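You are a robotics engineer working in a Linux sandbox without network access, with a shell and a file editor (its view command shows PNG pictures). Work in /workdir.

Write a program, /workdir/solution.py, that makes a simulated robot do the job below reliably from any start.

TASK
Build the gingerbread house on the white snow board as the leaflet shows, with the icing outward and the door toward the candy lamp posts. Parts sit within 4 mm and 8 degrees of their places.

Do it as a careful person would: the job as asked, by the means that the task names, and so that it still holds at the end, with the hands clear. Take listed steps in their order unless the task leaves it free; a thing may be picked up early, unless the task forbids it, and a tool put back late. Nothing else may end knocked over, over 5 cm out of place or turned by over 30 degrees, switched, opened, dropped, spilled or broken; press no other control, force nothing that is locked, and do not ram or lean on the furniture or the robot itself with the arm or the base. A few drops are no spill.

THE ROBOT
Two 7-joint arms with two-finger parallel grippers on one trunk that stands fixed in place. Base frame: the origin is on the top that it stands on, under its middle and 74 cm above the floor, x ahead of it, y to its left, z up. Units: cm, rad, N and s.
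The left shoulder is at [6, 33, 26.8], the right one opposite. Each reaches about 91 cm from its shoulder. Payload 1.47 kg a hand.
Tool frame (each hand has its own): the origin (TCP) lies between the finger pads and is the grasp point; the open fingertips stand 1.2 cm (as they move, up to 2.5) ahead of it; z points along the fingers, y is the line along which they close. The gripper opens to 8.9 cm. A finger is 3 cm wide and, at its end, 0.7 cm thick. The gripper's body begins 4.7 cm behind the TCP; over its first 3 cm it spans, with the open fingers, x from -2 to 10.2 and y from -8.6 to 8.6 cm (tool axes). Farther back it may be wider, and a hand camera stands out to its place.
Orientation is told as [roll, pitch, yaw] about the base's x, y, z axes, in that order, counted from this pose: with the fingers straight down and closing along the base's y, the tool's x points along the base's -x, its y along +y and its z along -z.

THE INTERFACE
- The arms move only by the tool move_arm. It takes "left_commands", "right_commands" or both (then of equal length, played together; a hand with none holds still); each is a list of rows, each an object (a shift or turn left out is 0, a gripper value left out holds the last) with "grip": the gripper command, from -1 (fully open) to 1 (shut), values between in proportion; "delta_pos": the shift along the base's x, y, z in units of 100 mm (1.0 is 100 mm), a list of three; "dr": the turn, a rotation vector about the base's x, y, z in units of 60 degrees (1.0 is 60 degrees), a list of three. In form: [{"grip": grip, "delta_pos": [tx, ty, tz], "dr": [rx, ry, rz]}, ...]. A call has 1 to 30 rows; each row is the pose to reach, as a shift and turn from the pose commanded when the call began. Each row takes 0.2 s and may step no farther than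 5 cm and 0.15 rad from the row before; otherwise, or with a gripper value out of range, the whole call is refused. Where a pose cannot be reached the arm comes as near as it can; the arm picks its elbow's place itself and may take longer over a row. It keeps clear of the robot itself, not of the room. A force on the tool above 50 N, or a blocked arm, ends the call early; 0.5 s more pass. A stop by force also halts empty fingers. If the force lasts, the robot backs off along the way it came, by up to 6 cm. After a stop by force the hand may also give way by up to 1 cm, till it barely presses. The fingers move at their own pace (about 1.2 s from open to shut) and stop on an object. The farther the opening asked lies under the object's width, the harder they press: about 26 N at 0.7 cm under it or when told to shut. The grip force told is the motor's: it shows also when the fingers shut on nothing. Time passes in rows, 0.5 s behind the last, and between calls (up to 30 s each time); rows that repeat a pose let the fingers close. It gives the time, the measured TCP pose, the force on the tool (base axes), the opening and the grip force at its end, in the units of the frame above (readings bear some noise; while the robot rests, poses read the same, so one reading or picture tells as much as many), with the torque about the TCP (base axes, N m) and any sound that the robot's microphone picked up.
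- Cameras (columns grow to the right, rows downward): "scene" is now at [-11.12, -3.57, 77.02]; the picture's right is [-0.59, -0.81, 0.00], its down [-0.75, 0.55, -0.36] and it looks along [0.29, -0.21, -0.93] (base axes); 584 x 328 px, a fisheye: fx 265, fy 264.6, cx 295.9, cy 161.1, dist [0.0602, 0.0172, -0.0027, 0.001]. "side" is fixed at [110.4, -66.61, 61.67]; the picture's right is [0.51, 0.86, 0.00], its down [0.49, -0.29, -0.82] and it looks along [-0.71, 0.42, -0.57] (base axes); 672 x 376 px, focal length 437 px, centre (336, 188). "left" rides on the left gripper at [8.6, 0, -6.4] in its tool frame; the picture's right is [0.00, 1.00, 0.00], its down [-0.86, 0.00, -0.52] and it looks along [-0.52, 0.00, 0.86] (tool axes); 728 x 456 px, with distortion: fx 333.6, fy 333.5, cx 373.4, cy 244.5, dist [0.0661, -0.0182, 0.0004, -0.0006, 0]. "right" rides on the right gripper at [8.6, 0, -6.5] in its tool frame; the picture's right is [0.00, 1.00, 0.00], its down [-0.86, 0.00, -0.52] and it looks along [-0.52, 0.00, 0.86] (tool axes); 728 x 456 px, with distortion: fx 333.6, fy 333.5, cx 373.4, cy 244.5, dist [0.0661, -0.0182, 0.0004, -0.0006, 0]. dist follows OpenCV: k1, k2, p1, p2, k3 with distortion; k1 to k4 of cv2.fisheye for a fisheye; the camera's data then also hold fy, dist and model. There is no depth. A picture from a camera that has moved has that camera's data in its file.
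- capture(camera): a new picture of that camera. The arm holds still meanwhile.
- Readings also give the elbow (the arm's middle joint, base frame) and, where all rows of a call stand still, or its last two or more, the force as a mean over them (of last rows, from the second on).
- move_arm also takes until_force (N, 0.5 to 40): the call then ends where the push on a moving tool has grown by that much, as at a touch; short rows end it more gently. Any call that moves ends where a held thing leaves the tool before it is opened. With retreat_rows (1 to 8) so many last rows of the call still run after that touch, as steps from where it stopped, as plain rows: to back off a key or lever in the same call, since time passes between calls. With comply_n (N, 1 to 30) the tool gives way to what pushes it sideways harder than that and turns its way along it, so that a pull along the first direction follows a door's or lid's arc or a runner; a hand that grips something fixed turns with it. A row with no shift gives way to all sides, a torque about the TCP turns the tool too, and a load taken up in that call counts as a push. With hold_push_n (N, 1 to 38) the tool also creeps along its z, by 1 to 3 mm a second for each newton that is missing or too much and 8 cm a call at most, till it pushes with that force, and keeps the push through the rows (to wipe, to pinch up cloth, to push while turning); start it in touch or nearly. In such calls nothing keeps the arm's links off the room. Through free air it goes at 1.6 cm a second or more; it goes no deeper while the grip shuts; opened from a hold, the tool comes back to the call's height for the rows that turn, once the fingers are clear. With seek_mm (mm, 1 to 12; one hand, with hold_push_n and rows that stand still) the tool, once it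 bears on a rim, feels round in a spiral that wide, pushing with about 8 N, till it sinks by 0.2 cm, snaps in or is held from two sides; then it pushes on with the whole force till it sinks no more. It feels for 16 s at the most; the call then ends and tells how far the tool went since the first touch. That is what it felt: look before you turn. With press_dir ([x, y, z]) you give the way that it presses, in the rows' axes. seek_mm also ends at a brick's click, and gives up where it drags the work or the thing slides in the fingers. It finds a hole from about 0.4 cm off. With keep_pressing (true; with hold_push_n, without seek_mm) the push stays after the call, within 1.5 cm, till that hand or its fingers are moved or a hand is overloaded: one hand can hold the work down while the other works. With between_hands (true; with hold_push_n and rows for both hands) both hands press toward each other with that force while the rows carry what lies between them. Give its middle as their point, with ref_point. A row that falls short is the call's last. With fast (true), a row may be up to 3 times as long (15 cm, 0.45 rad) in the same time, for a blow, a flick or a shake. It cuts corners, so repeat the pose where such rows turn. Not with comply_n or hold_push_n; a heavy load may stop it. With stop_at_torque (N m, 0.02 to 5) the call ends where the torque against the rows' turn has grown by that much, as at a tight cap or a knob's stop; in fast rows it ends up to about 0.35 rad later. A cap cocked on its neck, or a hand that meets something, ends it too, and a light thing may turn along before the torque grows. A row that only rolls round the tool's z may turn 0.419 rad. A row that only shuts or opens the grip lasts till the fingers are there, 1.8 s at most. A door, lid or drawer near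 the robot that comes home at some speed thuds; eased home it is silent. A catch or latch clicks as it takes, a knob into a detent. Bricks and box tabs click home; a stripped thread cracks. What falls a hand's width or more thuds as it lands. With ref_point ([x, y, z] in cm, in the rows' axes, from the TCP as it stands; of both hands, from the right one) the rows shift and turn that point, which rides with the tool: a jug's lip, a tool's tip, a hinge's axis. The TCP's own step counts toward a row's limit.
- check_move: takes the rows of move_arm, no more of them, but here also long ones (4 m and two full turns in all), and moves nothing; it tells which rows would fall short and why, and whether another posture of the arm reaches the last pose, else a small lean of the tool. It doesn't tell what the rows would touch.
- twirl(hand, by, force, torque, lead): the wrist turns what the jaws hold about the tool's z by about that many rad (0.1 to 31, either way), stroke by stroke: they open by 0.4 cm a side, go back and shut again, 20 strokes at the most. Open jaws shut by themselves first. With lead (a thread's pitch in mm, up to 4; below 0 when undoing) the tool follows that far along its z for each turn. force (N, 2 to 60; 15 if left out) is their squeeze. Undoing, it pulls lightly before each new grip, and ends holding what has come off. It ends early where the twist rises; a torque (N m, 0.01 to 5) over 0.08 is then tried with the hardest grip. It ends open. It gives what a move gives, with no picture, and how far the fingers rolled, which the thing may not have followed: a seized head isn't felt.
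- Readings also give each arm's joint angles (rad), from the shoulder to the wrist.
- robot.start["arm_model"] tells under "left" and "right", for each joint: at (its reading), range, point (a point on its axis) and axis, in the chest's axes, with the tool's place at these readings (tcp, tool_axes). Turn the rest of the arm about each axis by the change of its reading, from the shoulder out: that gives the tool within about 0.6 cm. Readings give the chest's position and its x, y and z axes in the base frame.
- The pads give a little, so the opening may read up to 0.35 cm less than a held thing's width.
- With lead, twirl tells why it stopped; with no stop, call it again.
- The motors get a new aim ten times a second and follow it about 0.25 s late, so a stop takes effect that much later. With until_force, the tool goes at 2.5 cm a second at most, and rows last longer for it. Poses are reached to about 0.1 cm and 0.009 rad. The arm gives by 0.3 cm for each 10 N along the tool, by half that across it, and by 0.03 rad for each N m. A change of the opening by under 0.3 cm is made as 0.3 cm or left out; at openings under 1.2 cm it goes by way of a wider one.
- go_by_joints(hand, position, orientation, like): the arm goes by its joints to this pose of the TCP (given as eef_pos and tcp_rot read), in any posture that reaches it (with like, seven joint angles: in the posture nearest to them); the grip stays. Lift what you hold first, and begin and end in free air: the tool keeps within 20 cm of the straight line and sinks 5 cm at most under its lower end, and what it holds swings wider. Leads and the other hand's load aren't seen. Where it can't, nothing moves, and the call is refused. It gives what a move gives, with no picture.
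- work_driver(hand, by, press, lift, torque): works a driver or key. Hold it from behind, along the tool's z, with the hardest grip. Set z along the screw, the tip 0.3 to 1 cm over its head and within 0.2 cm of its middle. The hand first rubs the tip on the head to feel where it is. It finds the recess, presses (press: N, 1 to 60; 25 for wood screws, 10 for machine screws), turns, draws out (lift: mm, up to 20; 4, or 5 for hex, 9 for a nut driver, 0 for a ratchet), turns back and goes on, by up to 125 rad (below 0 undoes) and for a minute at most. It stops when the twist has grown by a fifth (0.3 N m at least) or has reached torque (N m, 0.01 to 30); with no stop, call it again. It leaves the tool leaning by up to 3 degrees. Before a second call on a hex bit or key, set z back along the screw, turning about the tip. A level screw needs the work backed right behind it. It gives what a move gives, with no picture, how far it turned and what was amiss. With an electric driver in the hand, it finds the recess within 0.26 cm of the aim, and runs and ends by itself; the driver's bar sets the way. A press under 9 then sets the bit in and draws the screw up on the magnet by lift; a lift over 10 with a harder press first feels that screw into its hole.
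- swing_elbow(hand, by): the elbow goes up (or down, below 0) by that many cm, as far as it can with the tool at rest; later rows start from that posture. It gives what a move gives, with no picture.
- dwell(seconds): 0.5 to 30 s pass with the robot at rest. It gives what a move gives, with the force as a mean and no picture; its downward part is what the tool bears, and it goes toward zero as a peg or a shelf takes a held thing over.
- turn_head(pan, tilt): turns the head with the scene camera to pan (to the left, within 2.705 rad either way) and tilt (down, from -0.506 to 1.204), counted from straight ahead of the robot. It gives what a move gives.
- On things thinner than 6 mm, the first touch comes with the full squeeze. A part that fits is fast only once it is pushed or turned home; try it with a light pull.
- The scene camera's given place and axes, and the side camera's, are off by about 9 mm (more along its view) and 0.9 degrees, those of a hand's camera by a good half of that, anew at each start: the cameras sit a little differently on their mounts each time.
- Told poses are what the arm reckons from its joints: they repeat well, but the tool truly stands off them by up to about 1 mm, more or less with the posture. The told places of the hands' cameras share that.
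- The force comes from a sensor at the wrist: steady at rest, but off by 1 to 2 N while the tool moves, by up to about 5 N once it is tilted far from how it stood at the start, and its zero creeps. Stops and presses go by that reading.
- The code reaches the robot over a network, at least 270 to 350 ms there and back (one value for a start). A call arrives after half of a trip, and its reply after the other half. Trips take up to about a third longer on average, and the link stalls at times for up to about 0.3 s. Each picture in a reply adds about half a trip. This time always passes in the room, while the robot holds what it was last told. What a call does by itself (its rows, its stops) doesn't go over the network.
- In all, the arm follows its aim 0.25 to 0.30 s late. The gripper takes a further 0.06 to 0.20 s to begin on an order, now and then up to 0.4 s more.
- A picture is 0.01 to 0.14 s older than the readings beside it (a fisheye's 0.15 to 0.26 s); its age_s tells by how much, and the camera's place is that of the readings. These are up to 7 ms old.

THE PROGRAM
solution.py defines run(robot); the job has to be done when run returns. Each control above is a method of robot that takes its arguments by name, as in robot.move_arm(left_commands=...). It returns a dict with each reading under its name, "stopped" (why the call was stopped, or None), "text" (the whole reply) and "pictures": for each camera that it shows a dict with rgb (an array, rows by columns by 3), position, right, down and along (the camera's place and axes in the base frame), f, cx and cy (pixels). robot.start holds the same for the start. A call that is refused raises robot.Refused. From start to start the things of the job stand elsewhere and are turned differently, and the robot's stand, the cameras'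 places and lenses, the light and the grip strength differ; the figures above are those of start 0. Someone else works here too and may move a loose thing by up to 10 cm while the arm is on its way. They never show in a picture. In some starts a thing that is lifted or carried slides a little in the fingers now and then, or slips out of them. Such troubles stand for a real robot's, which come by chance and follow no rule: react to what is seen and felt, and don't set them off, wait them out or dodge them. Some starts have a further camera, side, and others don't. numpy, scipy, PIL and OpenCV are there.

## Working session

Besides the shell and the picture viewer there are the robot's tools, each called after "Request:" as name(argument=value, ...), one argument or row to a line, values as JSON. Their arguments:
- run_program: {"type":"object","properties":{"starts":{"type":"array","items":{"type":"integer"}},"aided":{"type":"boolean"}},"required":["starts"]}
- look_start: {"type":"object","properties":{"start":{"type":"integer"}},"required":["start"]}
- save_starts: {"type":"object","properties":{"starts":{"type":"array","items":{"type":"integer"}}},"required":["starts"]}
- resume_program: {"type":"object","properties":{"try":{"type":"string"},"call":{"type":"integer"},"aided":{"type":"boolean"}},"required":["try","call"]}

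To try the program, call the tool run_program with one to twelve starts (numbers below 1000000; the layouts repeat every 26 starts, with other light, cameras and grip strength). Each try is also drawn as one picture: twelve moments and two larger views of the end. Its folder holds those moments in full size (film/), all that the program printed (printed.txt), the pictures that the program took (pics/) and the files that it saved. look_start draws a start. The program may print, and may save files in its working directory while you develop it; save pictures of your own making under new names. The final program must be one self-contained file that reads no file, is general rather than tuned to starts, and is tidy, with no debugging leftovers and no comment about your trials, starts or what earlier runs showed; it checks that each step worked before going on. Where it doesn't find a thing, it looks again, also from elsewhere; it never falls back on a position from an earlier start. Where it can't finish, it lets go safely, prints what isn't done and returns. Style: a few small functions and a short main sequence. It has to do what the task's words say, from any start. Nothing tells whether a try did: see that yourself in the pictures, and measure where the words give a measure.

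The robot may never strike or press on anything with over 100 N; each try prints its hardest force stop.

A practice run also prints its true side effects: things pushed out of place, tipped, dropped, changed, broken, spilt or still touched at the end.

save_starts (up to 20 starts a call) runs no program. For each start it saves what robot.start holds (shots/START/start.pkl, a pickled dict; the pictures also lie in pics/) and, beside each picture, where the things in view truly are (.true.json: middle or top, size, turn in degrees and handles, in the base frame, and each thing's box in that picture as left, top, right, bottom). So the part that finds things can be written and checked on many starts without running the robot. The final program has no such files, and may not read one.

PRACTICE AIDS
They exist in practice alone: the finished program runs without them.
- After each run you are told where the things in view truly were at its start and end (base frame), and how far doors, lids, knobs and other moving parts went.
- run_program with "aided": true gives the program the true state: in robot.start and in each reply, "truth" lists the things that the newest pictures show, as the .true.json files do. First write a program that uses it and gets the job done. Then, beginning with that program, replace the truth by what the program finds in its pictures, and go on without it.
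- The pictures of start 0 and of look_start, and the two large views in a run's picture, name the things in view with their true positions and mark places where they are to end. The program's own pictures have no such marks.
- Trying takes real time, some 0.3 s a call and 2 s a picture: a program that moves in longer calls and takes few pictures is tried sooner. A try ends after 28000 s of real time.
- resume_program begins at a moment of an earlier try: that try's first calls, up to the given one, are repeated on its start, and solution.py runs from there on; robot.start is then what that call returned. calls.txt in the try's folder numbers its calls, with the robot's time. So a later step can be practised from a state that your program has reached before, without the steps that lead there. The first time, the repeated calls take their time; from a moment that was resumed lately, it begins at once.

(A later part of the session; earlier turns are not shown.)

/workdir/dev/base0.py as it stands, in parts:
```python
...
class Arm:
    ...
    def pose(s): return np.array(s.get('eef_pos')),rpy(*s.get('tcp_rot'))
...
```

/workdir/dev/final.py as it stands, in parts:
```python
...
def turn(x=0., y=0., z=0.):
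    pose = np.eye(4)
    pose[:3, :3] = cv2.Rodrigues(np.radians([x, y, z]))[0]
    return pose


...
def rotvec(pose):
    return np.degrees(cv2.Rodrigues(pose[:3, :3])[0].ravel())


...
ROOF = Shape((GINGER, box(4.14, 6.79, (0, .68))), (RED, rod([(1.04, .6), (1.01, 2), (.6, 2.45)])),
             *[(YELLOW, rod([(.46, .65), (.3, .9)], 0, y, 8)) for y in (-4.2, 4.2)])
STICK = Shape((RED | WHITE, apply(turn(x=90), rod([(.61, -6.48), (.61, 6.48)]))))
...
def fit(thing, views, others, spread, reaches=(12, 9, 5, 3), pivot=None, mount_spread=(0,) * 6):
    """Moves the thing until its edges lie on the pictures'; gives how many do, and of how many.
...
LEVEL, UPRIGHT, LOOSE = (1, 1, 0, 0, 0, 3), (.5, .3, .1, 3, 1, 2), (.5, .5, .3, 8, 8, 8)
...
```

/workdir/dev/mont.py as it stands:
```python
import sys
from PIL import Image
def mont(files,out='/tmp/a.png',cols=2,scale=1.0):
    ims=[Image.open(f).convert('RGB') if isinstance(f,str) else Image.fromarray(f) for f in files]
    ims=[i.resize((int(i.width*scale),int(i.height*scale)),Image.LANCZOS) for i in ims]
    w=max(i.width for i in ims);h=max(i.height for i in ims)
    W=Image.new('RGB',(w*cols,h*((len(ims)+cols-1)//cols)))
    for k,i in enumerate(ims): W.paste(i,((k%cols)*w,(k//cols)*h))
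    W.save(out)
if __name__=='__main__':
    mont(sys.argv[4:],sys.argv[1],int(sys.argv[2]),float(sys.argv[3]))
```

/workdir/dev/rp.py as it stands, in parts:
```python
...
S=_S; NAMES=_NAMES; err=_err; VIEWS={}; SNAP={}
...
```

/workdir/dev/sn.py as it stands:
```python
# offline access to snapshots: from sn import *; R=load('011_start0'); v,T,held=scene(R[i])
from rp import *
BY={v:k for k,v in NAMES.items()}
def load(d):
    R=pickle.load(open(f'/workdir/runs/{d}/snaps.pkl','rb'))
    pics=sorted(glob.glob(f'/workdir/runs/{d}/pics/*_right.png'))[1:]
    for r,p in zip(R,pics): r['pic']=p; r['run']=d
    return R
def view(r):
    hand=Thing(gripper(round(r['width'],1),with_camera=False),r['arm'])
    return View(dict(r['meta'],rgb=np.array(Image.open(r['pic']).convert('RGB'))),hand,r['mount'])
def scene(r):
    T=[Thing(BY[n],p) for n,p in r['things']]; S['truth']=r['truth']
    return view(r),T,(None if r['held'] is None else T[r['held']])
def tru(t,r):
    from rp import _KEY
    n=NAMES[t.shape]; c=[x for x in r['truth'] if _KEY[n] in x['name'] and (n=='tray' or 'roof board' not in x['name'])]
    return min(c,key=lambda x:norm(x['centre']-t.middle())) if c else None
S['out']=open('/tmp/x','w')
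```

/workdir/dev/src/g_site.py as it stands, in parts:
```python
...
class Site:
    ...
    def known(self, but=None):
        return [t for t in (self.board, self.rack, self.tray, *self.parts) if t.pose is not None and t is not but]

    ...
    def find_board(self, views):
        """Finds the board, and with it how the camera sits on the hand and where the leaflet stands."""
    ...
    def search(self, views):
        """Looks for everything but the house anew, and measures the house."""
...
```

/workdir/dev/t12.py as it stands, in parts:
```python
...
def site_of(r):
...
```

```bash
cd /workdir/dev; cat src/h_*.py; cat build.sh; cat t12.py; cat drops.py
```

```text
# ---------------------------------------------------------------- building

class Builder:
    """Looks, picks and puts. Of the held part, grip is the tool's pose in its frame and origin its former pose."""

    def __init__(self, robot):
        self.robot, self.arm, self.site = robot, Arm(robot), Site()
        self.kind = self.grip = self.origin = None

    def look(self):
        if self.site.held:
            self.site.held.pose = self.arm.pose @ inv(self.grip)
        hand = Thing(gripper(round(self.arm.width, 1), with_camera=False), self.arm.pose)
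        return View(self.robot.capture(camera="right")["pictures"]["right"], hand, self.site.mount)

    def room(self, pose):
        """The least gap that the hand and its load would have at this pose."""
        moving = [Thing(gripper(round(self.arm.width, 1)), pose)]
        if self.site.held:
            moving += [Thing(self.site.held.shape, up(pose, -sag) @ inv(self.grip)) for sag in (0, 2.5)]
        return min(a.gap(b) for a in moving for b in self.site.obstacles(self.site.held))

    def travel(self, goal):
        """Goes up, across at the lowest level that is clear, and down to the goal."""
        for level in np.arange(min(self.arm.aim[2, 3], goal[2, 3]), 42, 2):
            across = [reachable(up(pose, max(0, level - pose[2, 3]))) for pose in (self.arm.aim, goal)]
            if all(self.room(pose) > 2 for pose in across + path(across, 2.5, 12)):
                break
        self.arm.glide(across[0], *across, across[1], goal, step=3. if self.site.held else 4.)

    def go_home(self):
        self.travel(HOME)
        if abs(self.arm.joints[2]) > .3:
            self.arm.unwind()

    def look_from(self, *place):
        pose = reachable(viewpoint(*place))
        while self.room(pose) < 2 and pose[2, 3] < 40:
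            pose = reachable(up(pose, 2))
        self.travel(pose)
        return self.look()

    def survey(self, rounds=1):
        """Looks over the whole table so many times, from other sides, and more often while something is missing."""
        views = []
        self.arm.open_to(8.9)
        for done, shift in enumerate((0, 30, -35), 1):
            views += [self.look_from(point, distance, np.clip(yaw + shift, 60, 300), pitch)
                      for point, distance, yaw, pitch in SURVEY]
            if done >= min(rounds, 3) and self.site.find_board(views):
                self.site.search(views)
                if all(part.pose is not None for part in self.site.parts):
                    break
        self.go_home()
        if self.site.board.pose is None:
            raise Setback("the board isn't found")

    def inspect(self):
        """Measures the board and the house from three sides."""
        self.arm.open_to(8.9)
        views = [self.look_from(apply(self.site.board.pose, (0, 0, 5)), 26, yaw, 0) for yaw in (240, 150, 65)]
        if not (self.site.track(self.site.board, views) and self.site.measure_house(views)):
            raise Setback("a part isn't where it was put")
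        self.go_home()

    def holds(self):
        return abs(self.arm.width - self.kind.thickness) < .4 and self.arm.squeeze > .7

    def close_fingers(self):
        """Closes the fingers, a little more or less each time, until they hold firmly but not too hard."""
        width = self.kind.squeeze
        for _ in range(8):
            self.arm.open_to(width)
            if self.holds() and 1.5 < self.arm.squeeze < self.kind.bears:
                return
            width += .02 if self.arm.squeeze >= self.kind.bears else -.008
            self.arm.open_to(self.kind.thickness + .6)
        self.let_go()
        raise Setback("the fingers missed the part")

    def pick(self, part, kind, grip):
        """Takes the part with this grip and lifts it clear."""
        self.kind, planned, views = kind, part.pose, []
        self.travel(standoff(part.pose @ grip, 5))
        for back, step in (3, .5), (0, .2):
            views.append(self.look())
            for seen in views[-1:], views:
                part.pose = planned
                if not self.site.track(part, seen, AT_REST, pivot=move(*part.middle())) or misfit(part, planned) > 3:
                    raise Setback("a part has moved")
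            if self.arm.feel(part.pose @ grip @ move(z=-back), step) > .4:
                self.withdraw()
                raise Setback("the fingers met something")
        self.close_fingers()
        self.site.built.pop(part, None)
        self.site.held, self.grip, self.origin = part, inv(part.pose) @ self.arm.pose, part.pose
        self.arm.glide(up(self.arm.aim, 3), step=.5)

    def regard(self):
        """Checks the load, and measures it and the board under it."""
        view = self.look()
        if not self.holds():
            raise Setback("the part has slipped out")
        if not self.site.track(self.site.board, [view], STEADY):
            raise Setback("the board has moved")
        if self.site.held.shape is ROOF:
            self.measure_load(view)

    def measure_load(self, view):
        """Measures how a roof, which the camera sees well, sits in the fingers."""
        roof, tool = self.site.held, self.arm.pose
        squeezed = tool @ np.diag([1, self.arm.width / self.kind.thickness, 1, 1]) @ inv(tool)
        seeds = [squeezed @ up(tool @ turn(y=tilt), -slid) @ inv(self.grip) for tilt in (0, -8, 8) for slid in (0, .6)]
        roof.pose = seeds[0]
        if self.site.track(roof, [view], IN_HAND, seeds, pivot=tool):
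            self.grip = move(*ROOF.middle) @ inv(move(*roof.middle()) @ turn(*rotvec(roof.pose))) @ tool
        roof.pose = tool @ inv(self.grip)

    def over(self, place, height):
        """The tool's pose that holds its load this high over a place on the board."""
        return up(self.site.board.pose, height) @ place @ self.grip

    def gauge(self, place):
        """Stands the load beside its groove, which squares it and tells how far it has slid in the fingers."""
        self.arm.feel(self.over(place, self.kind.stand - .4), force=4 if self.kind is KINDS[LAMP] else self.kind.push)
        self.grip = up(self.grip, (self.arm.pose - self.over(place, self.kind.stand))[2, 3])
        self.arm.glide(self.over(place, self.kind.low), step=.4)

    def hook_in(self, place):
        """Sets one corner of a gable into the groove, slides it to the groove's end and lowers the other."""
        def tipped(along, height):
            return self.over(place @ move(along - 5.48) @ turn(y=-6) @ move(5.48), height)

        self.arm.feel(tipped(.6, 1.7), .3)
        self.arm.feel(tipped(.6, .5), force=8)
        self.arm.feel(tipped(-.4, .5), step=.08)
        corner = self.arm.aim @ inv(self.grip) @ move(-5.48)
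        self.arm.feel(corner @ turn(y=6) @ inv(corner) @ self.arm.aim, force=10)

    def lower_into(self, place):
        """Lowers the load to its place; False if it stops short of it."""
        if self.kind is GABLE_KIND:
            self.hook_in(place)
        else:
            self.arm.feel(self.over(place, self.kind.low - .1))
        seat = self.over(place, self.kind.rest)[2, 3]
        self.arm.feel(up(self.arm.aim, seat - .25 - self.arm.aim[2, 3]), force=self.kind.push)
        return self.arm.pose[2, 3] < seat + .45

    def put(self, place, entry):
        """Brings the load to its place on the board, and tries again a little aside while it doesn't go in."""
        part, kind = self.site.held, self.kind
        self.travel(reachable(self.over(place @ entry, kind.high)))
        for shift in (0, 0), (0, 0), (.28, 0), (-.28, 0), (0, .2), (0, -.2), (.55, 0), (-.55, 0):
            self.regard()
            self.arm.feel(self.over(place @ entry, kind.low), .4)
            if kind.stand:
                self.gauge(place @ entry)
            self.arm.feel(self.over(place, kind.low), .3)
            self.regard()
            if self.lower_into(place @ aside(self.grip, *shift)):
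                self.site.built[part], part.pose = place, self.site.board.pose @ place
                self.let_go()
                return
            self.arm.glide(up(self.arm.aim, kind.low), step=.5)
            self.arm.feel(self.over(place @ entry, (self.arm.aim - self.over(place, 0))[2, 3]), .3)
            self.arm.glide(reachable(up(self.arm.aim, 2)), step=1.)
        raise Setback("the part doesn't go into its place")

    def set_down(self, pose):
        """Sets the load down at this pose, away from the house."""
        part = self.site.held
        self.travel(reachable(up(pose, 4) @ self.grip))
        self.arm.feel(up(pose, -.3) @ self.grip)
        part.pose = self.arm.pose @ inv(self.grip)
        self.let_go()

    def let_go(self):
        self.arm.open_to(self.kind.opening)
        self.site.held = None
        self.withdraw()

    def withdraw(self):
        self.arm.glide(standoff(self.arm.aim), reachable(standoff(self.arm.aim, 5)), step=1.)

    def empty_hand(self):
        """Sets a held part down where it was taken, or forgets it if it has slipped out."""
        if self.site.held and self.holds():
            self.set_down(self.origin)
        elif self.site.held:
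            self.site.held.pose, self.site.held = None, None

    def build_in(self, part, place):
        """Brings the part to this place on the board and measures the result; False if it can't be reached."""
        kind = KINDS[part.shape]
        self.arm.open_to(kind.opening)
        if choice := plan(self.arm, part, kind, self.site.board.pose @ place, self.site.obstacles(part)):
            grip, spin, entry = choice
            self.pick(part, kind, grip)
            self.put(place @ spin, entry)
            self.inspect()
        return bool(choice)

    def stand_up(self, lamp):
        """Brings a fallen lamp to the tray and finds it anew; False if it can't be reached."""
        self.arm.open_to(FALLEN.opening)
        for spot in SPOTS if self.site.tray.pose is not None else ():
            if choice := plan(self.arm, lamp, FALLEN, self.site.tray.pose @ spot, self.site.obstacles(lamp)):
                self.pick(lamp, FALLEN, choice[0])
                self.set_down(self.site.tray.pose @ spot)
                self.survey()
                return True
        return False

    def work_on(self, step):
        if any(map(has_fallen, self.site.spare_parts(step))):
            self.survey()  # it may have rolled since it was seen
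        for part in self.site.spare_parts(step):
            settle(part)
            if self.stand_up(part) if has_fallen(part) else self.build_in(part, step.place):
                return
        raise Setback("no part for it is within reach")

    def finish(self):
        """Empties the hand and takes it clear of the house."""
        for _ in range(3):
            with contextlib.suppress(Setback, self.robot.Refused):
                self.empty_hand()
                self.go_home()
                return


def next_step(site, tries):
    """The first step that isn't done; a part that is nearly right is only set again while it is free and fresh."""
    for step, later in zip(STEPS, STEPS[1:] + STEPS[-1:]):
        fresh = tries[step.name] < 3 and (later is step or not tries[later.name])
        if site.misfit(step) > (.8 if fresh else 1.1) and (site.misfit(step) > 3 or site.spare_parts(step)):
            return step
    return None


def run(robot):
    builder, tries, unsure = Builder(robot), Counter(), True
    builder.arm.get_ready()
    while (step := next_step(builder.site, tries)) and tries[step.name] < 8:
        try:
            if unsure:
                builder.empty_hand()
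                builder.survey(tries[step.name])
                unsure = False
            else:
                tries[step.name] += 1
                builder.work_on(step)
        except (Setback, robot.Refused) as setback:
            print(f"{step.name}: {setback}")
            tries[step.name] += unsure
            unsure = True
    builder.finish()
    undone = [step.name for step in STEPS if builder.site.misfit(step) > 1]
    print("Not done: " + ", ".join(undone) if undone else "The house is built.")
#!/bin/bash
cd /workdir; cat dev/src/*.py > dev/final.py
if [ "$1" = final ]; then cp dev/final.py solution.py; else cat dev/final.py dev/wrap.py > solution.py; fi
python3 -c "exec(open('/workdir/solution.py').read())" && wc -l solution.py
# replays the recorded inspections
from sn import *
import builtins; print=builtins.print
def site_of(r):
    T=scene(r)[1]; s=Site(); s.mount=r['mount']; free=list(s.parts)
    for t in T:
        m=[x for x in (s.board,s.rack,s.tray) if x.shape is t.shape] or [x for x in free if x.shape is t.shape]
        m[0].pose=t.pose
        if m[0] in free: free.remove(m[0])
    for st in STEPS:
        for p in s.parts:
            if p.shape is st.shape and p.pose is not None and misfit(p,s.board.pose@st.place)<3 and p not in s.built:
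                s.built[p]=min((st.place@turn(z=k) for k in KINDS[p.shape].spins),key=lambda q:norm(rotvec(inv(s.board.pose@q)@p.pose))); break
    return s
if __name__=='__main__':
  E={}
  for d in sorted(os.path.basename(x) for x in glob.glob('/workdir/runs/'+sys.argv[2]+'_start*'))[int(sys.argv[1])::2]:
    R=load(d); I=[i for i in range(len(R)-2) if all('inspect' in R[i+k]['caller'] for k in range(3))]
    for i in I:
        s=site_of(R[i]); V=[view(r) for r in R[i:i+3]]; B=dict(s.built)
        if abs(V[0].told[:3,3]-viewpoint(apply(s.board.pose,(0,0,5)),26,240,0)[:3,3]).max()>15: continue
        ok=s.track(s.board,V) and s.measure_house(V)
        if not ok: print(d,R[i]['n'],'LOST',[NAMES[p.shape] for p in B if p.pose is None]); continue
        for p,pl in B.items():
            c=tru(p,R[i+2]); m=misfit(p,s.board.pose@pl)
            if c is None or m==0: continue
            e=norm(p.middle()-c['centre']); E.setdefault(NAMES[p.shape],[]).append((m,e))
            if m>.7 or e>.33: print(d,R[i]['n'],NAMES[p.shape],f'misfit {m:.2f} err {e:.2f} true {norm(c["centre"]-apply(s.board.pose@pl,p.shape.middle)):.2f}')
  for k,v in E.items(): print(k,len(v),np.percentile(v,(50,95,100),axis=0).T.ravel())

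# test only: lets parts fall on the way
_D={'todo':[ROOF,STICK,LAMP],'rng':None}
_follow=Arm.follow
def _dropping(s,poses,**k):
    b=_S['b']; h=b.site.held
    if _D['rng'] is None: _D['rng']=np.random.default_rng(int(abs(b.robot.start['right_eef_pos'][0])*1000)); _D['skip']=_D['rng'].integers(2)
    if h and h.shape in _D['todo'] and not k and len(poses)>9 and b.kind is not FALLEN:
        if h.shape is ROOF and _D['skip']: _D['skip']=0; return _follow(s,poses,**k)
        _D['todo'].remove(h.shape); n=int(len(poses)*_D['rng'].uniform(.25,1)); _follow(s,poses[:n])
        _log('PRINT TESTDROP',_NAMES[h.shape],_f(s.pose[:3,3],0)); s.open_to(b.kind.thickness+.7); s.open_to(b.kind.squeeze); s.stopped='test drop'; return False
    return _follow(s,poses,**k)
Arm.follow=_dropping
```

```bash
cd /workdir/runs; source ../dev/f.sh; cat ../dev/f.sh; cat ../dev/sn.py; cat ../dev/wrap.py; f 034_start554 160 190 | cut -c1-220; ls 034_start554 034_start554/* | head -40
```

```text
f () 
{ 
    awk -v a=$2 -v b=$3 '{n=substr($1,2)+0} n>=a && n<=b' $1/out.txt | sed 's/stopped in row//; s/(right hand): the force on the tool changed by as much as was asked//; s/; the *F/F/' | cut -c1-${4:-190}
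}
# offline access to snapshots: from sn import *; R=load('011_start0'); v,T,held=scene(R[i])
from rp import *
BY={v:k for k,v in NAMES.items()}
def load(d):
    R=pickle.load(open(f'/workdir/runs/{d}/snaps.pkl','rb'))
    pics=sorted(glob.glob(f'/workdir/runs/{d}/pics/*_right.png'))[1:]
    for r,p in zip(R,pics): r['pic']=p; r['run']=d
    return R
def view(r):
    hand=Thing(gripper(round(r['width'],1),with_camera=False),r['arm'])
    return View(dict(r['meta'],rgb=np.array(Image.open(r['pic']).convert('RGB'))),hand,r['mount'])
def scene(r):
    T=[Thing(BY[n],p) for n,p in r['things']]; S['truth']=r['truth']
    return view(r),T,(None if r['held'] is None else T[r['held']])
def tru(t,r):
    from rp import _KEY
    n=NAMES[t.shape]; c=[x for x in r['truth'] if _KEY[n] in x['name'] and (n=='tray' or 'roof board' not in x['name'])]
    return min(c,key=lambda x:norm(x['centre']-t.middle())) if c else None
S['out']=open('/tmp/x','w')


# ================================================================ development wrapper (not part of the final file)
import sys as _sys, pickle as _pickle, time as _time, traceback as _tb
_NAMES={WINDOW_GABLE:'window',DOOR_GABLE:'door',SIDE_WALL:'side',FIR:'fir',ROOF:'roof',STICK:'stick',LAMP:'lamp',BOARD:'board',RACK:'rack',TRAY:'tray'}
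_KEY={'window':'window gable','door':'door gable','side':'side wall','fir':'fir','roof':'gingerbread roof','stick':'ridge stick','lamp':'lamp post','board':'snow','rack':'gingerbread rack','tray':'roof board'}
_S={'fits':[],'calls':[],'truth':[],'depth':0,'b':None,'t':0}
def _f(a,n=2): return '('+' '.join(f'{v:.{n}f}' for v in np.ravel(a))+')'
def _log(*a): _S['out'].write(f"[{len(_S['calls'])} {_S['t']:.0f}s] "+' '.join(map(str,a))+'\n'); _S['out'].flush()
def _err(t):
    if t.pose is None: return 'None'
    n=_NAMES[t.shape]; c=[x for x in _S['truth'] if _KEY[n] in x['name'] and (n=='tray' or 'roof board' not in x['name'])]
    tilt=np.degrees(np.arccos(np.clip(t.pose[2,2],-1,1))); s=f"at{_f(t.middle(),1)} tilt {tilt:.0f}"
    if c:
        x=min(c,key=lambda x:norm(x['centre']-t.middle())); s+=f" ERR{_f(t.middle()-x['centre'],1)} ttilt {x['tilt']}"
    return s
class _Proxy:
    def __init__(s,r): s._r=r; s.start=r.start; s.Refused=r.Refused
    def __getattr__(s,name):
        def call(**k):
            try: r=getattr(s._r,name)(**k)
            except s.Refused as e:
                _S['calls'].append((name,k,str(e))); _log('REFUSED',name,e); raise
            d=dict(r); d['pictures']={c:{a:b for a,b in p.items() if a!='rgb'} for c,p in r.get('pictures',{}).items()}
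            _S['calls'].append((name,k,d)); _S['t']=r.get('t',_S['t'])
            if name=='capture': _S['truth']=r.get('truth',[])
            if name=='check_move' and 'short' in r['text']: _log('check:',r['text'][:260].replace('\n',' '))
            if r.get('stopped'): _log('stop:',r['stopped'][:90],'F',r.get('right_contact_force'))
            return r
        return call
def _hook(owner,name,after):
    f=getattr(owner,name) if not isinstance(owner,dict) else owner[name]
    def g(*a,**k):
        r=f(*a,**k); after(r,*a,**k); return r
    if isinstance(owner,dict): owner[name]=g
    else: setattr(owner,name,g)
def _fit(r,t,views,*a,**k): _S['fit']=r; _S.setdefault('fits',[]).append(r)
_hook(globals(),'fit',_fit)
def _bf(r,t,*a,**k):
    _log('  best',_NAMES[t.shape],sorted(_S['fits'],key=lambda r:r[1]/4-r[0])[:3],_err(t)); _S['fits']=[]
_hook(globals(),'best_fit',_bf)
def _tr(r,s,t,*a,**k):
    _log('  track',_NAMES[t.shape],_S['fit'],_err(t)); _S['fits']=[]
_hook(Site,'track',_tr)
def _pl(r,arm,part,kind,place,others):
    if r is None: _log('PLAN none',_NAMES[part.shape],_err(part)); return
    g=r[0]; a=attitude(part.pose@g); b=attitude(place@r[1]@g)
    _log('PLAN',('fallen' if kind is FALLEN else _NAMES[part.shape]),'drawback',[d for x,d in kind.grips if x is g],'tcp',_f(g[:3,3],1),'z',_f(g[:3,2]),'pick lean/twist',_f(a[0],0),round(a[2]),'put',_f(b[0],0),round(b[2]),'cpu',round(_time.process_time()))
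_hook(globals(),'plan',_pl)
_hook(Arm,'feel',lambda r,s,*a,**k:_log('  feel left',round(r,2),'z',round(s.pose[2,3],2)) if r>.13 else None)
_hook(Arm,'open_to',lambda r,s,w:_log('  grip',w,s.width,s.squeeze) if w<2 else None)
_hook(Arm,'follow',lambda r,s,p,**k:_log('  follow failed',_f((s.pose-p[-1])[:3,3]),s.joints) if not r and not k else None)
_hook(Builder,'regard',lambda r,s:_log('  load',_err(s.site.held),'grip',_f(s.grip[:3,3]),_f(s.grip[:3,2],2),'w',s.arm.width,s.arm.squeeze))
_hook(Builder,'measure_load',lambda r,s,v:_log('  measured',_err(s.site.held),'grip',_f(s.grip[:3,3]),_f(s.grip[:3,2],2)))
_hook(Builder,'gauge',lambda r,s,*a:_log('  gauged grip',_f(s.grip[:3,3])))
_hook(Builder,'lower_into',lambda r,s,p:_log('LOWER',r,_f(apply(inv(s.site.board.pose@p)@s.arm.pose@inv(s.grip),(0,0,0)))))
def _snap(r,b):
    K=b.site.known()
    _S.setdefault('snaps',[]).append(dict(n=len(_S['calls']),t=_S['t'],arm=b.arm.pose,width=b.arm.width,mount=b.site.mount,held=(K.index(b.site.held) if b.site.held else None),
      grip=b.grip,things=[(_NAMES[t.shape],t.pose) for t in K],truth=_S['truth'],meta=_S['calls'][-1][2]['pictures']['right'],caller=_sys._getframe(2).f_code.co_name+'/'+_sys._getframe(3).f_code.co_name))
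_hook(Builder,'look',_snap)
_hook(Builder,'inspect',lambda r,s:_log('INSPECT',[round(float(s.site.misfit(x)),2) for x in STEPS if s.site.misfit(x)<9]))
_hook(Builder,'__init__',lambda r,s,*a:_S.update(b=s))
_run=run
def run(robot):
    _S['out']=open(globals().get('_OUT','out.txt'),'w'); globals()['print']=lambda *a:(_log('PRINT',*a),_sys.stdout.write(' '.join(map(str,a))+'\n'))
    try: _run(_Proxy(robot))
    except Exception:
        _log(_tb.format_exc()); _sys.stdout.write(_tb.format_exc()[-400:])
    if '_OUT' not in globals():
        st=dict(robot.start); st['pictures']={}
        _pickle.dump((st,_S['calls']),open('calls.pkl','wb')); _pickle.dump(_S.get('snaps'),open('snaps.pkl','wb'))

[161 366s]   track roof (50, 98) at(74.9 -10.0 2.2) tilt 1 ERR(-0.1 -0.0 -0.1) ttilt 0
[161 366s]   track roof (141, 218) at(74.9 -10.0 2.2) tilt 1 ERR(-0.1 -0.0 -0.1) ttilt 0
[163 372s]   grip 1.45 1.93 16.3
[165 379s] stop:  20 (right hand): the held thing left the tool; the commanded pose is now th F [-0.1, 0.6, 0.1]
[165 379s]   follow failed (-0.06 -0.08 7.19) [0.255, -0.545, 0.274, 2.714, -0.257, 0.459, -1.445]
[165 379s] PRINT left roof:  20 (right hand): the held thing left the tool; the commanded pose is now the measured one
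[181 413s]   best board [(1032, 1426), (1030, 1423), (1026, 1420)] at(47.7 -19.1 1.2) tilt 0 ERR(-0.0 -0.0 0.1) ttilt 0
[181 413s]   track board (1037, 1431) at(47.7 -19.1 1.2) tilt 0 ERR(-0.0 -0.0 0.1) ttilt 0
[181 413s]   track rack (929, 1214) at(23.4 -18.0 1.2) tilt 0
[181 413s]   track tray (284, 347) at(75.1 -19.4 1.0) tilt 0 ERR(-0.1 0.0 -0.1) ttilt 0
[181 413s]   best fir [(118, 252), (118, 252), (0, 366)] at(23.4 -29.3 4.3) tilt 0 ERR(-0.1 -0.1 -0.1) ttilt 0
[181 413s]   best roof [(497, 761), (362, 440), (357, 440)] at(44.3 -15.5 10.7) tilt 40 ERR(-0.0 -0.0 -0.0) ttilt 40
[181 413s]   best roof [(494, 757), (362, 440), (357, 440)] at(75.2 -21.6 2.3) tilt 0 ERR(-0.0 0.0 -0.0) ttilt 0
[181 413s]   best stick [(139, 194), (134, 193), (32, 69)] at(75.4 -30.6 2.3) tilt 26 ERR(-0.0 -0.1 0.0) ttilt 90
[181 413s]   best lamp [(175, 220), (69, 86), (63, 94)] at(29.4 -26.3 3.8) tilt 0 ERR(-0.1 -0.0 0.0) ttilt 0
[181 413s]   best lamp [(69, 86), (63, 94), (18, 64)] at(17.5 -31.4 3.7) tilt 1 ERR(-0.1 -0.1 -0.1) ttilt 0
[181 413s]   best window [(196, 458), (196, 458), (197, 494)] at(49.7 -10.8 6.8) tilt 4 ERR(-0.1 -0.2 0.1) ttilt 9
[181 413s]   track window (197, 494) at(49.7 -10.8 6.8) tilt 4 ERR(-0.1 -0.2 0.1) ttilt 9
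[181 413s]   best door [(356, 538), (356, 538), (257, 580)] at(46.9 -22.0 6.8) tilt 0 ERR(-0.1 -0.1 0.1) ttilt 0
[181 413s]   track door (223, 529) at(46.9 -22.0 6.8) tilt 0 ERR(-0.1 -0.1 0.1) ttilt 0
[181 413s]   best side [(198, 412), (198, 412), (141, 408)] at(53.3 -17.8 4.4) tilt 1 ERR(-0.0 -0.0 -0.0) ttilt 0
[181 413s]   track side (141, 408) at(53.3 -17.8 4.4) tilt 1 ERR(-0.0 -0.0 -0.0) ttilt 0
[181 413s]   best roof [(508, 760), (505, 760), (505, 760)] at(44.3 -15.5 10.7) tilt 40 ERR(-0.0 -0.0 -0.0) ttilt 40
[181 413s]   track roof (501, 760) at(44.3 -15.5 10.7) tilt 40 ERR(-0.0 -0.0 -0.0) ttilt 40
[186 434s] PLAN roof drawback [0.5] tcp (-0.3 -0.3 3.6) z (-0.15 -0.15 -0.98) pick lean/twist (-8 -9) 123 put (16 28) 200 cpu 28
[188 438s]   track roof (97, 119) at(75.2 -21.6 2.3) tilt 0 ERR(-0.0 0.0 -0.0) ttilt 0
[188 438s]   track roof (97, 119) at(75.2 -21.6 2.3) tilt 0 ERR(-0.0 0.0 -0.0) ttilt 0
[190 442s]   track roof (83, 98) at(75.2 -21.6 2.3) tilt 0 ERR(-0.0 0.0 -0.0) ttilt 0
[190 442s]   track roof (181, 217) at(75.2 -21.6 2.3) tilt 0 ERR(-0.0 0.0 -0.0) ttilt 0
034_start554/calls.pkl
034_start554/calls.txt
034_start554/film.png
034_start554/out.txt
034_start554/printed.txt
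034_start554/snaps.pkl
034_start554/solution.py

034_start554:
calls.pkl
calls.txt
film
film.png
out.txt
pics
printed.txt
snaps.pkl
solution.py

034_start554/film:
00_0s.png
01_26s.png
02_81s.png
03_110s.png
04_139s.png
05_173s.png
06_256s.png
07_321s.png
08_401s.png
09_502s.png
10_700s.png
11_797s.png

034_start554/pics:
000_left.json
000_left.png
000_right.json
000_right.png
000_scene.json
000_scene.png
```

```bash
cd /workdir/runs; source ../dev/f.sh; cat /tmp/a1.py; cat ../dev/rp.py | head -60; f 034_start561 160 200 | cut -c1-200 | head -70
```

```text
import sys; sys.path.insert(0,'/workdir/dev')
from t12 import *
d,n='027_start476',165
R=load(d); i=[k for k,r in enumerate(R) if r['n']>n][0]; s=site_of(R[i]); V=[view(r) for r in R[i:i+7]]
S['truth']=[t for r in R[i:i+7] for t in r['truth']]
s.find_board(V); s.search(V)
for p in s.parts: print(NAMES[p.shape],err(p), p in s.built, s.nearest_step(p).name if p.pose is not None and s.nearest_step(p) else None)
print([round(s.misfit(st),1) for st in STEPS])
# replay a recorded try offline: from rp import *; b=replay('010_start1', upto)
import glob,pickle,sys,os
from PIL import Image
_OUT='/tmp/replay.txt'
exec(''.join(open(f).read() for f in sorted(glob.glob('/workdir/dev/src/*.py')))+open('/workdir/dev/wrap.py').read())
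from mont import mont
np.set_printoptions(precision=2,suppress=True,linewidth=170)
S=_S; NAMES=_NAMES; err=_err; VIEWS={}; SNAP={}
class End(BaseException): pass
class Fake:
    class Refused(Exception): pass
    def __init__(s,d,upto):
        s.d='/workdir/runs/'+d; s.start,s.calls=pickle.load(open(s.d+'/calls.pkl','rb')); s.n=0; s.upto=upto
        pics=sorted(glob.glob(s.d+'/pics/*_right.png'))[1:]; s.pic=dict(zip([i for i,c in enumerate(s.calls) if c[0]=='capture'],pics))
    def __getattr__(s,name):
        def call(**k):
            if s.n>=min(s.upto,len(s.calls)): raise End()
            n,kk,r=s.calls[s.n]
            if n!=name: sys.stdout.write(f'diverged at {s.n} {n} {name}\n'); raise End()
            s.n+=1
            if isinstance(r,str): raise s.Refused(r)
            if n=='capture': r=dict(r); r['pictures']={'right':dict(r['pictures']['right'],rgb=np.array(Image.open(s.pic[s.n-1]).convert('RGB')))}
            return r
        return call
def _keep(r,b):
    n=len(S['calls']); VIEWS[n]=r; SNAP[n]=([Thing(t.shape,t.pose) for t in b.site.known()],S['truth'])
    for k in sorted(VIEWS)[:-30]: del VIEWS[k]
_hook(Builder,'look',_keep)
def replay(d,upto=10**9):
    S['calls'].clear(); VIEWS.clear()
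    try: run(Fake(d,upto))
    except End: pass
    globals()['print']=__builtins__['print'] if isinstance(__builtins__,dict) else __builtins__.print
    return S['b']
def overlay(v,things,only=None,scale=2,reach=3):
    im=cv2.resize((np.clip(v.rgb,0,1)*255).astype(np.uint8),None,fx=scale,fy=scale,interpolation=cv2.INTER_CUBIC)
    for t in only or things:
        e=v.edges(t,[o for o in things if o is not t])
        if not e: continue
        m=v.match(*e[1:],reach)
        for p,a,d in zip(e[1],e[2],m):
            q=(p+.5)*scale-.5; col=(255,0,255) if np.isnan(d) else (0,255,0) if abs(d)<1.5 else (0,255,255)
            cv2.circle(im,tuple(np.int32(q*16)),20,col,-1,cv2.LINE_AA,4)
    return im
def pic(d,n):
    f=Fake(d,0); return f.pic[n-1]
def show(d,ns,name,truthz=True,cols=2,out='/tmp/a.png',scale=1):
    """overlay of the pre-fit estimate (as known when the picture was taken)"""
    ims=[]
    for n in ns:
        b=replay(d,n); v=VIEWS[n]; T=SNAP[n][0]
        only=[t for t in T if NAMES[t.shape] in name]
        im=overlay(v,T,only,scale=2); ims.append(cv2.resize(im,None,fx=.5*scale,fy=.5*scale,interpolation=cv2.INTER_AREA))
    mont(ims,out,cols)
[161 362s]   grip 1.45 1.93 13.8
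[163 369s] stop:  20 (right hand): the held thing left the tool; the commanded pose is now th F [0.3, 0.9, -0.1]
[163 369s]   follow failed (7.30 -1.10 7.27) [0.342, -0.257, -0.024, 2.428, 0.068, 0.581, 0.408]
[163 369s] PRINT left roof:  20 (right hand): the held thing left the tool; the commanded pose is now the measured one
[178 399s]   best board [(1156, 1445), (1150, 1445), (1125, 1390)] at(49.2 -17.4 1.2) tilt 0 ERR(-0.1 -0.2 0.1) ttilt 0
[178 399s]   track board (1142, 1384) at(49.2 -17.4 1.2) tilt 0 ERR(-0.1 -0.2 0.1) ttilt 0
[178 399s]   track rack (939, 1208) at(23.5 -18.2 1.2) tilt 0
[178 399s]   track tray (262, 362) at(75.2 -19.8 1.0) tilt 0 ERR(-0.1 -0.1 -0.1) ttilt 0
[178 399s]   best fir [(100, 254), (100, 254), (4, 370)] at(23.5 -29.4 4.4) tilt 0 ERR(-0.0 -0.2 0.0) ttilt 0
[178 399s]   best roof [(370, 514), (367, 514), (344, 512)] at(59.8 -10.6 2.7) tilt 13 ERR(-0.1 -0.1 -0.0) ttilt 13
[178 399s]   best roof [(248, 325), (8, 219), (7, 233)] at(76.0 -10.4 2.2) tilt 0 ERR(-0.0 -0.1 -0.1) ttilt 0
[178 399s]   best stick [(135, 198), (131, 198), (24, 118)] at(74.3 -30.9 2.3) tilt 1 ERR(-0.0 -0.1 -0.0) ttilt 90
[178 399s]   best lamp [(296, 439), (175, 313), (130, 213)] at(34.7 -23.1 0.8) tilt 88 ERR(-0.1 -0.1 0.1) ttilt 86
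[178 399s]   best lamp [(130, 213), (86, 165), (12, 181)] at(12.3 -24.0 0.8) tilt 85 ERR(0.1 -0.1 0.1) ttilt 86
[178 399s]   best window [(176, 711), (115, 616), (113, 620)] at(46.9 -9.8 7.9) tilt 1 ERR(0.4 -1.1 1.3) ttilt 13
[178 399s]   track window (75, 593) at(46.9 -9.8 7.9) tilt 1 ERR(0.4 -1.1 1.3) ttilt 13
[178 399s]   best door [(547, 713), (547, 713), (530, 727)] at(50.2 -20.2 6.8) tilt 0 ERR(-0.0 -0.2 0.1) ttilt 0
[178 399s]   track door (398, 707) at(50.2 -20.2 6.8) tilt 0 ERR(-0.0 -0.2 0.1) ttilt 0
[178 399s]   best side [(70, 299), (61, 282), (61, 282)] at(53.1 -13.6 4.3) tilt 1 ERR(0.1 -0.1 -0.1) ttilt 11
[178 399s]   track side (57, 300) at(53.1 -13.6 4.3) tilt 1 ERR(0.1 -0.1 -0.1) ttilt 11
[178 399s]   best side [(193, 261), (193, 261), (123, 266)] at(43.6 -16.7 4.3) tilt 0 ERR(-0.1 -0.2 -0.1) ttilt 0
[178 399s]   track side (123, 266) at(43.6 -16.7 4.3) tilt 0 ERR(-0.1 -0.2 -0.1) ttilt 0
[183 420s] PLAN window drawback [1] tcp (-0.6 0.0 8.5) z (0.17 0.00 -0.98) pick lean/twist (-4 8) 170 put (-3 9) 170 cpu 25
[185 426s]   track window (13, 84) None
[185 426s] PRINT window gable: a part has moved
```

```bash
cd /workdir/dev; cat > t20.py <<'EOF'
from t12 import *
import rp
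G=rp.__dict__
def survey_at(d,n):
    R=load(d); i=[k for k,r in enumerate(R) if r['n']>n][0]; s=site_of(R[i]); V=[view(r) for r in R[i:i+7]]
    S['truth']=[t for r in R[i:i+7] for t in r['truth']]
    s.find_board(V); return s,V
if __name__=='__main__':
  for d,n in ('034_start554',165),('034_start561',163):
    s,V=survey_at(d,n); B=dict(s.built); s.search(V)
    for p,pl in B.items():
        if p.shape in (ROOF,STICK): continue
        for lean in (0,-6,6,-11,11,-16,16):
            p.pose=s.board.pose@pl@turn(x=lean)
            r=fit(p,V,s.known(p),UPRIGHT)
            q=inv(s.board.pose@pl)@p.pose
            print(d,NAMES[p.shape],lean,r,round(r[0]-.55*r[1]),err(p),q[:3,3],rotvec(q))
        p.pose=s.board.pose@pl
EOF
python3 t20.py
```

```text
034_start554 window 0 (193, 456) -58 at(49.7 -10.8 6.8) tilt 4 ERR(-0.1 -0.2 0.1) ttilt 9 [-0.07 -0.24  0.07] [3.81 0.21 1.54]
034_start554 window -6 (21, 443) -223 at(49.3 -11.9 6.7) tilt 6 ERR(-0.5 -1.3 -0.0) ttilt 9 [ 0.16  0.07 -0.02] [-5.51 -0.21  0.03]
034_start554 window 6 (365, 467) 108 at(49.7 -10.6 6.7) tilt 8 ERR(-0.1 -0.0 0.0) ttilt 9 [-0.05  0.03  0.08] [8.49 0.09 0.18]
034_start554 window -11 (32, 479) -231 at(49.2 -12.6 6.5) tilt 10 ERR(-0.6 -2.0 -0.2) ttilt 9 [-0.04  0.25 -0.08] [-10.18   0.31   0.28]
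034_start554 window 11 (359, 469) 101 at(49.7 -10.6 6.7) tilt 9 ERR(-0.1 -0.0 0.0) ttilt 9 [-0.05  0.06  0.08] [8.84 0.12 0.12]
034_start554 window -16 (28, 474) -233 at(49.3 -12.8 6.5) tilt 16 ERR(-0.5 -2.2 -0.2) ttilt 9 [-0.13 -0.1   0.04] [-16.42   0.27   0.74]
034_start554 window 16 (345, 470) 86 at(49.7 -10.6 6.7) tilt 9 ERR(-0.1 -0.0 0.0) ttilt 9 [-0.05  0.06  0.09] [9.   0.19 0.01]
034_start554 door 0 (350, 542) 52 at(46.9 -22.0 6.8) tilt 0 ERR(-0.1 -0.1 0.1) ttilt 0 [-0.03  0.    0.06] [ 0.48 -0.09  0.25]
034_start554 door -6 (372, 544) 73 at(46.9 -22.0 6.8) tilt 0 ERR(-0.1 -0.1 0.1) ttilt 0 [-0.03  0.01  0.06] [ 0.42 -0.13  0.34]
034_start554 door 6 (342, 539) 46 at(46.9 -22.0 6.8) tilt 1 ERR(-0.1 -0.1 0.1) ttilt 0 [-0.03  0.01  0.05] [ 0.52 -0.12  0.24]
034_start554 door -11 (51, 523) -237 at(47.4 -21.3 6.6) tilt 12 ERR(0.4 0.6 -0.1) ttilt 0 [ 0.26 -0.4   0.06] [-12.06  -0.26  -0.52]
034_start554 door 11 (40, 550) -262 at(46.8 -22.6 6.7) tilt 11 ERR(-0.2 -0.7 -0.0) ttilt 0 [-0.02  0.41  0.08] [11.2   0.11 -1.44]
034_start554 door -16 (61, 523) -227 at(47.5 -20.6 6.5) tilt 15 ERR(0.5 1.3 -0.2) ttilt 0 [ 0.21  0.1  -0.02] [-14.55  -0.43  -0.08]
034_start554 door 16 (20, 592) -306 at(46.8 -23.3 6.5) tilt 16 ERR(-0.2 -1.4 -0.2) ttilt 0 [0.19 0.14 0.01] [15.67 -0.22  0.34]
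034_start554 side 0 (167, 375) -39 at(53.3 -17.8 4.4) tilt 1 ERR(-0.0 -0.0 -0.0) ttilt 0 [ 0.07 -0.06  0.04] [-1.01  0.01  0.31]
034_start554 side -6 (160, 383) -51 at(53.5 -17.9 4.4) tilt 4 ERR(0.2 -0.1 -0.0) ttilt 0 [ 0.07 -0.4   0.05] [-4.27 -0.    0.24]
034_start554 side 6 (72, 314) -101 at(53.7 -18.2 4.3) tilt 8 ERR(0.4 -0.4 -0.1) ttilt 0 [-0.16 -0.05  0.  ] [ 8.15 -0.04 -0.31]
034_start554 side -11 (40, 370) -164 at(53.1 -17.9 4.3) tilt 10 ERR(-0.2 -0.1 -0.1) ttilt 0 [-0.05 -0.34  0.04] [-9.68 -0.1   0.35]
034_start554 side 11 (89, 290) -70 at(53.9 -18.2 4.3) tilt 14 ERR(0.6 -0.4 -0.1) ttilt 0 [-0.12  0.09  0.03] [14.19 -0.09 -0.16]
034_start554 side -16 (12, 348) -179 at(52.5 -17.5 4.2) tilt 16 ERR(-0.8 0.3 -0.2) ttilt 0 [ 0.2  -0.01 -0.02] [-16.28   0.07   0.3 ]
034_start554 side 16 (91, 299) -73 at(53.9 -18.0 4.3) tilt 15 ERR(0.6 -0.2 -0.1) ttilt 0 [0.04 0.12 0.04] [14.74 -0.01 -0.14]
034_start554 side 0 (4, 12) -3 at(43.2 -15.5 4.3) tilt 0 ERR(-0.0 0.1 -0.1) ttilt 0 [-0.   -0.05 -0.  ] [-0.14 -0.01 -0.08]
034_start554 side -6 (12, 22) 0 at(43.4 -15.6 4.3) tilt 6 ERR(0.2 0.0 -0.1) ttilt 0 [ 0.06 -0.07  0.01] [-5.56 -0.1  -0.21]
034_start554 side 6 (7, 11) 1 at(42.9 -15.6 4.3) tilt 6 ERR(-0.3 -0.0 -0.1) ttilt 0 [0.19 0.06 0.01] [ 6.05 -0.04  0.35]
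034_start554 side -11 (11, 27) -4 at(43.6 -15.6 4.3) tilt 11 ERR(0.4 0.0 -0.1) ttilt 0 [ 0.03 -0.18  0.04] [-10.51  -0.15  -0.26]
034_start554 side 11 (6, 16) -3 at(42.7 -15.4 4.3) tilt 11 ERR(-0.5 0.2 -0.1) ttilt 0 [0.01 0.07 0.01] [10.91 -0.    0.11]
034_start554 side -16 (26, 55) -4 at(43.8 -15.6 4.3) tilt 15 ERR(0.6 0.0 -0.1) ttilt 0 [-0.06 -0.19  0.06] [-14.61   0.02  -0.24]
034_start554 side 16 (8, 19) -2 at(42.6 -15.3 4.3) tilt 15 ERR(-0.6 0.3 -0.1) ttilt 0 [-0.02  0.16  0.04] [14.64 -0.01 -0.03]
034_start561 window 0 (75, 649) -282 at(46.7 -9.6 6.7) tilt 1 ERR(0.2 -0.9 0.1) ttilt 13 [-0.09 -0.32  0.05] [-1.23 -0.18 -0.74]
034_start561 window -6 (84, 677) -288 at(46.9 -10.4 6.7) tilt 5 ERR(0.4 -1.7 0.1) ttilt 13 [ 0.04  0.19 -0.01] [-4.67 -0.04  0.04]
034_start561 window 6 (421, 603) 89 at(46.4 -8.8 6.7) tilt 11 ERR(-0.1 -0.1 0.1) ttilt 13 [-0.05 -0.04  0.12] [11.29  0.17 -0.24]
034_start561 window -11 (77, 667) -290 at(47.2 -10.9 6.6) tilt 11 ERR(0.7 -2.2 -0.0) ttilt 13 [-0.1   0.13 -0.04] [-10.62  -0.15   0.09]
034_start561 window 11 (385, 598) 56 at(46.4 -8.7 6.6) tilt 13 ERR(-0.1 -0.0 0.0) ttilt 13 [-0.04  0.05  0.09] [12.63  0.   -0.07]
034_start561 window -16 (60, 677) -312 at(47.0 -11.2 6.6) tilt 17 ERR(0.5 -2.5 -0.0) ttilt 13 [ 0.11 -0.21  0.08] [-16.7   -0.13  -0.53]
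034_start561 window 16 (384, 598) 55 at(46.4 -8.7 6.6) tilt 13 ERR(-0.1 -0.0 0.0) ttilt 13 [-0.04  0.06  0.08] [12.67  0.01 -0.08]
034_start561 door 0 (551, 716) 157 at(50.2 -20.2 6.8) tilt 0 ERR(-0.0 -0.2 0.1) ttilt 0 [0.   0.02 0.06] [ 0.19 -0.08 -0.36]
034_start561 door -6 (549, 717) 155 at(50.2 -20.2 6.8) tilt 0 ERR(-0.0 -0.2 0.1) ttilt 0 [0.   0.01 0.06] [ 0.15 -0.08 -0.36]
034_start561 door 6 (553, 719) 158 at(50.2 -20.2 6.8) tilt 0 ERR(-0.0 -0.2 0.1) ttilt 0 [0.   0.02 0.06] [ 0.22 -0.08 -0.36]
034_start561 door -11 (143, 766) -278 at(50.0 -19.7 6.7) tilt 10 ERR(-0.2 0.3 -0.0) ttilt 0 [-0.04 -0.44  0.05] [-9.98  0.22  2.68]
034_start561 door 11 (63, 743) -346 at(50.7 -21.0 6.6) tilt 10 ERR(0.5 -1.0 -0.1) ttilt 0 [ 0.21 -0.01 -0.04] [ 9.6   0.15 -0.27]
034_start561 door -16 (84, 786) -348 at(49.7 -18.8 6.5) tilt 16 ERR(-0.5 1.2 -0.2) ttilt 0 [-0.   -0.04 -0.01] [-15.58   0.     1.07]
034_start561 door 16 (75, 743) -334 at(50.9 -21.5 6.5) tilt 16 ERR(0.7 -1.5 -0.2) ttilt 0 [0.3  0.08 0.02] [16.24 -0.16  0.52]
034_start561 side 0 (69, 299) -95 at(53.1 -13.5 4.4) tilt 2 ERR(0.1 -0.0 -0.0) ttilt 11 [-0.06  0.17  0.02] [-1.66 -0.44  0.21]
034_start561 side -6 (159, 310) -12 at(52.9 -13.6 4.4) tilt 10 ERR(-0.1 -0.1 -0.0) ttilt 11 [-0.11 -0.08  0.06] [-9.67  0.15  0.14]
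034_start561 side 6 (36, 188) -67 at(53.7 -13.3 4.3) tilt 6 ERR(0.7 0.2 -0.1) ttilt 11 [-0.03 -0.04 -0.01] [ 5.63 -0.09  1.26]
034_start561 side -11 (163, 310) -8 at(53.0 -13.6 4.4) tilt 11 ERR(-0.0 -0.1 -0.0) ttilt 11 [-0.12 -0.19  0.08] [-10.91   0.18   0.31]
034_start561 side 11 (32, 180) -67 at(53.9 -13.3 4.3) tilt 12 ERR(0.9 0.2 -0.1) ttilt 11 [-0.12  0.05  0.01] [12.03  0.03  0.19]
034_start561 side -16 (146, 309) -24 at(53.0 -13.6 4.4) tilt 12 ERR(-0.0 -0.1 -0.0) ttilt 11 [-0.09 -0.26  0.08] [-12.02  -0.04   0.19]
034_start561 side 16 (36, 187) -67 at(54.1 -13.4 4.3) tilt 16 ERR(1.1 0.1 -0.1) ttilt 11 [-0.25  0.19  0.05] [15.85 -0.02  0.1 ]
034_start561 side 0 (196, 269) 48 at(43.6 -16.7 4.3) tilt 0 ERR(-0.1 -0.2 -0.1) ttilt 0 [ 0.05  0.08 -0.  ] [-0.07  0.09  0.12]
034_start561 side -6 (192, 270) 44 at(43.6 -16.7 4.3) tilt 0 ERR(-0.1 -0.2 -0.1) ttilt 0 [ 0.05  0.05 -0.  ] [-0.43  0.08  0.05]
034_start561 side 6 (190, 268) 43 at(43.7 -16.6 4.4) tilt 2 ERR(0.0 -0.1 -0.0) ttilt 0 [0.05 0.32 0.03] [2.3  0.05 0.32]
034_start561 side -11 (119, 332) -64 at(43.4 -16.7 4.4) tilt 8 ERR(-0.3 -0.2 0.0) ttilt 0 [ 0.07 -0.58  0.12] [-7.57 -0.33 -0.43]
034_start561 side 11 (19, 274) -132 at(42.9 -16.9 4.3) tilt 10 ERR(-0.8 -0.4 -0.1) ttilt 0 [ 0.06 -0.15 -0.02] [10.48  0.06  0.22]
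034_start561 side -16 (49, 331) -133 at(44.6 -16.2 4.1) tilt 15 ERR(0.9 0.3 -0.3) ttilt 0 [-0.07  0.37 -0.1 ] [-14.89  -0.17  -0.98]
034_start561 side 16 (37, 278) -116 at(42.5 -17.0 4.1) tilt 16 ERR(-1.2 -0.5 -0.3) ttilt 0 [ 0.04 -0.26 -0.08] [15.77  0.06  0.12]
```

```bash
cd /workdir/dev; cp -r src src_034; cat ed.py; (python3 t12.py 0 '03[34]' > /tmp/o0 & python3 t12.py 1 '03[34]' > /tmp/o1; wait); cat /tmp/o0 /tmp/o1
```

```text
import glob
def sub(a,b,n=1):
    hits=[f for f in sorted(glob.glob('/workdir/dev/src/*.py')) if a in open(f).read()]
    assert len(hits)==1,(len(hits),a)
    s=open(hits[0]).read(); assert n==0 or s.count(a)==n,(s.count(a),a)
    open(hits[0],'w').write(s.replace(a,b))
def between(a,z,b):
    hits=[f for f in sorted(glob.glob('/workdir/dev/src/*.py')) if a in open(f).read()]
    assert len(hits)==1,(len(hits),a)
    s=open(hits[0]).read(); i=s.index(a); j=s.index(z,i+1) if z else len(s)
    open(hits[0],'w').write(s[:i]+b+s[j:])
033_start540 285 stick misfit 0.63 err 0.33 true 0.18
033_start540 349 stick misfit 0.62 err 0.34 true 0.16
034_start554 207 window misfit 1.84 err 0.90 true 0.82
034_start554 234 window misfit 1.73 err 0.66 true 0.81
034_start554 266 window misfit 1.69 err 0.86 true 0.82
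034_start554 311 window misfit 3.12 err 1.45 true 0.83
034_start554 339 window misfit 1.80 err 0.87 true 0.82
window 120 [0.22 0.53 3.12 0.1  0.18 1.45]
door 108 [0.15 0.31 0.35 0.08 0.17 0.26]
side 84 [0.12 0.41 0.55 0.11 0.22 0.25]
roof 133 [0.18 0.44 0.66 0.08 0.15 0.19]
stick 49 [0.22 0.6  0.63 0.1  0.31 0.34]
lamp 60 [0.24 0.39 0.51 0.11 0.19 0.2 ]
fir 12 [0.13 0.17 0.17 0.06 0.19 0.22]
034_start561 301 window misfit 1.92 err 0.43 true 1.15
034_start561 301 side misfit 0.54 err 0.77 true 0.83
window 105 [0.19 0.34 1.92 0.11 0.16 0.43]
door 94 [0.16 0.29 0.32 0.07 0.11 0.14]
side 71 [0.17 0.36 0.54 0.12 0.23 0.77]
roof 110 [0.16 0.4  0.5  0.09 0.15 0.16]
stick 40 [0.25 0.42 0.44 0.09 0.17 0.2 ]
lamp 50 [0.24 0.42 0.54 0.1  0.16 0.19]
fir 10 [0.11 0.15 0.15 0.05 0.08 0.08]
```

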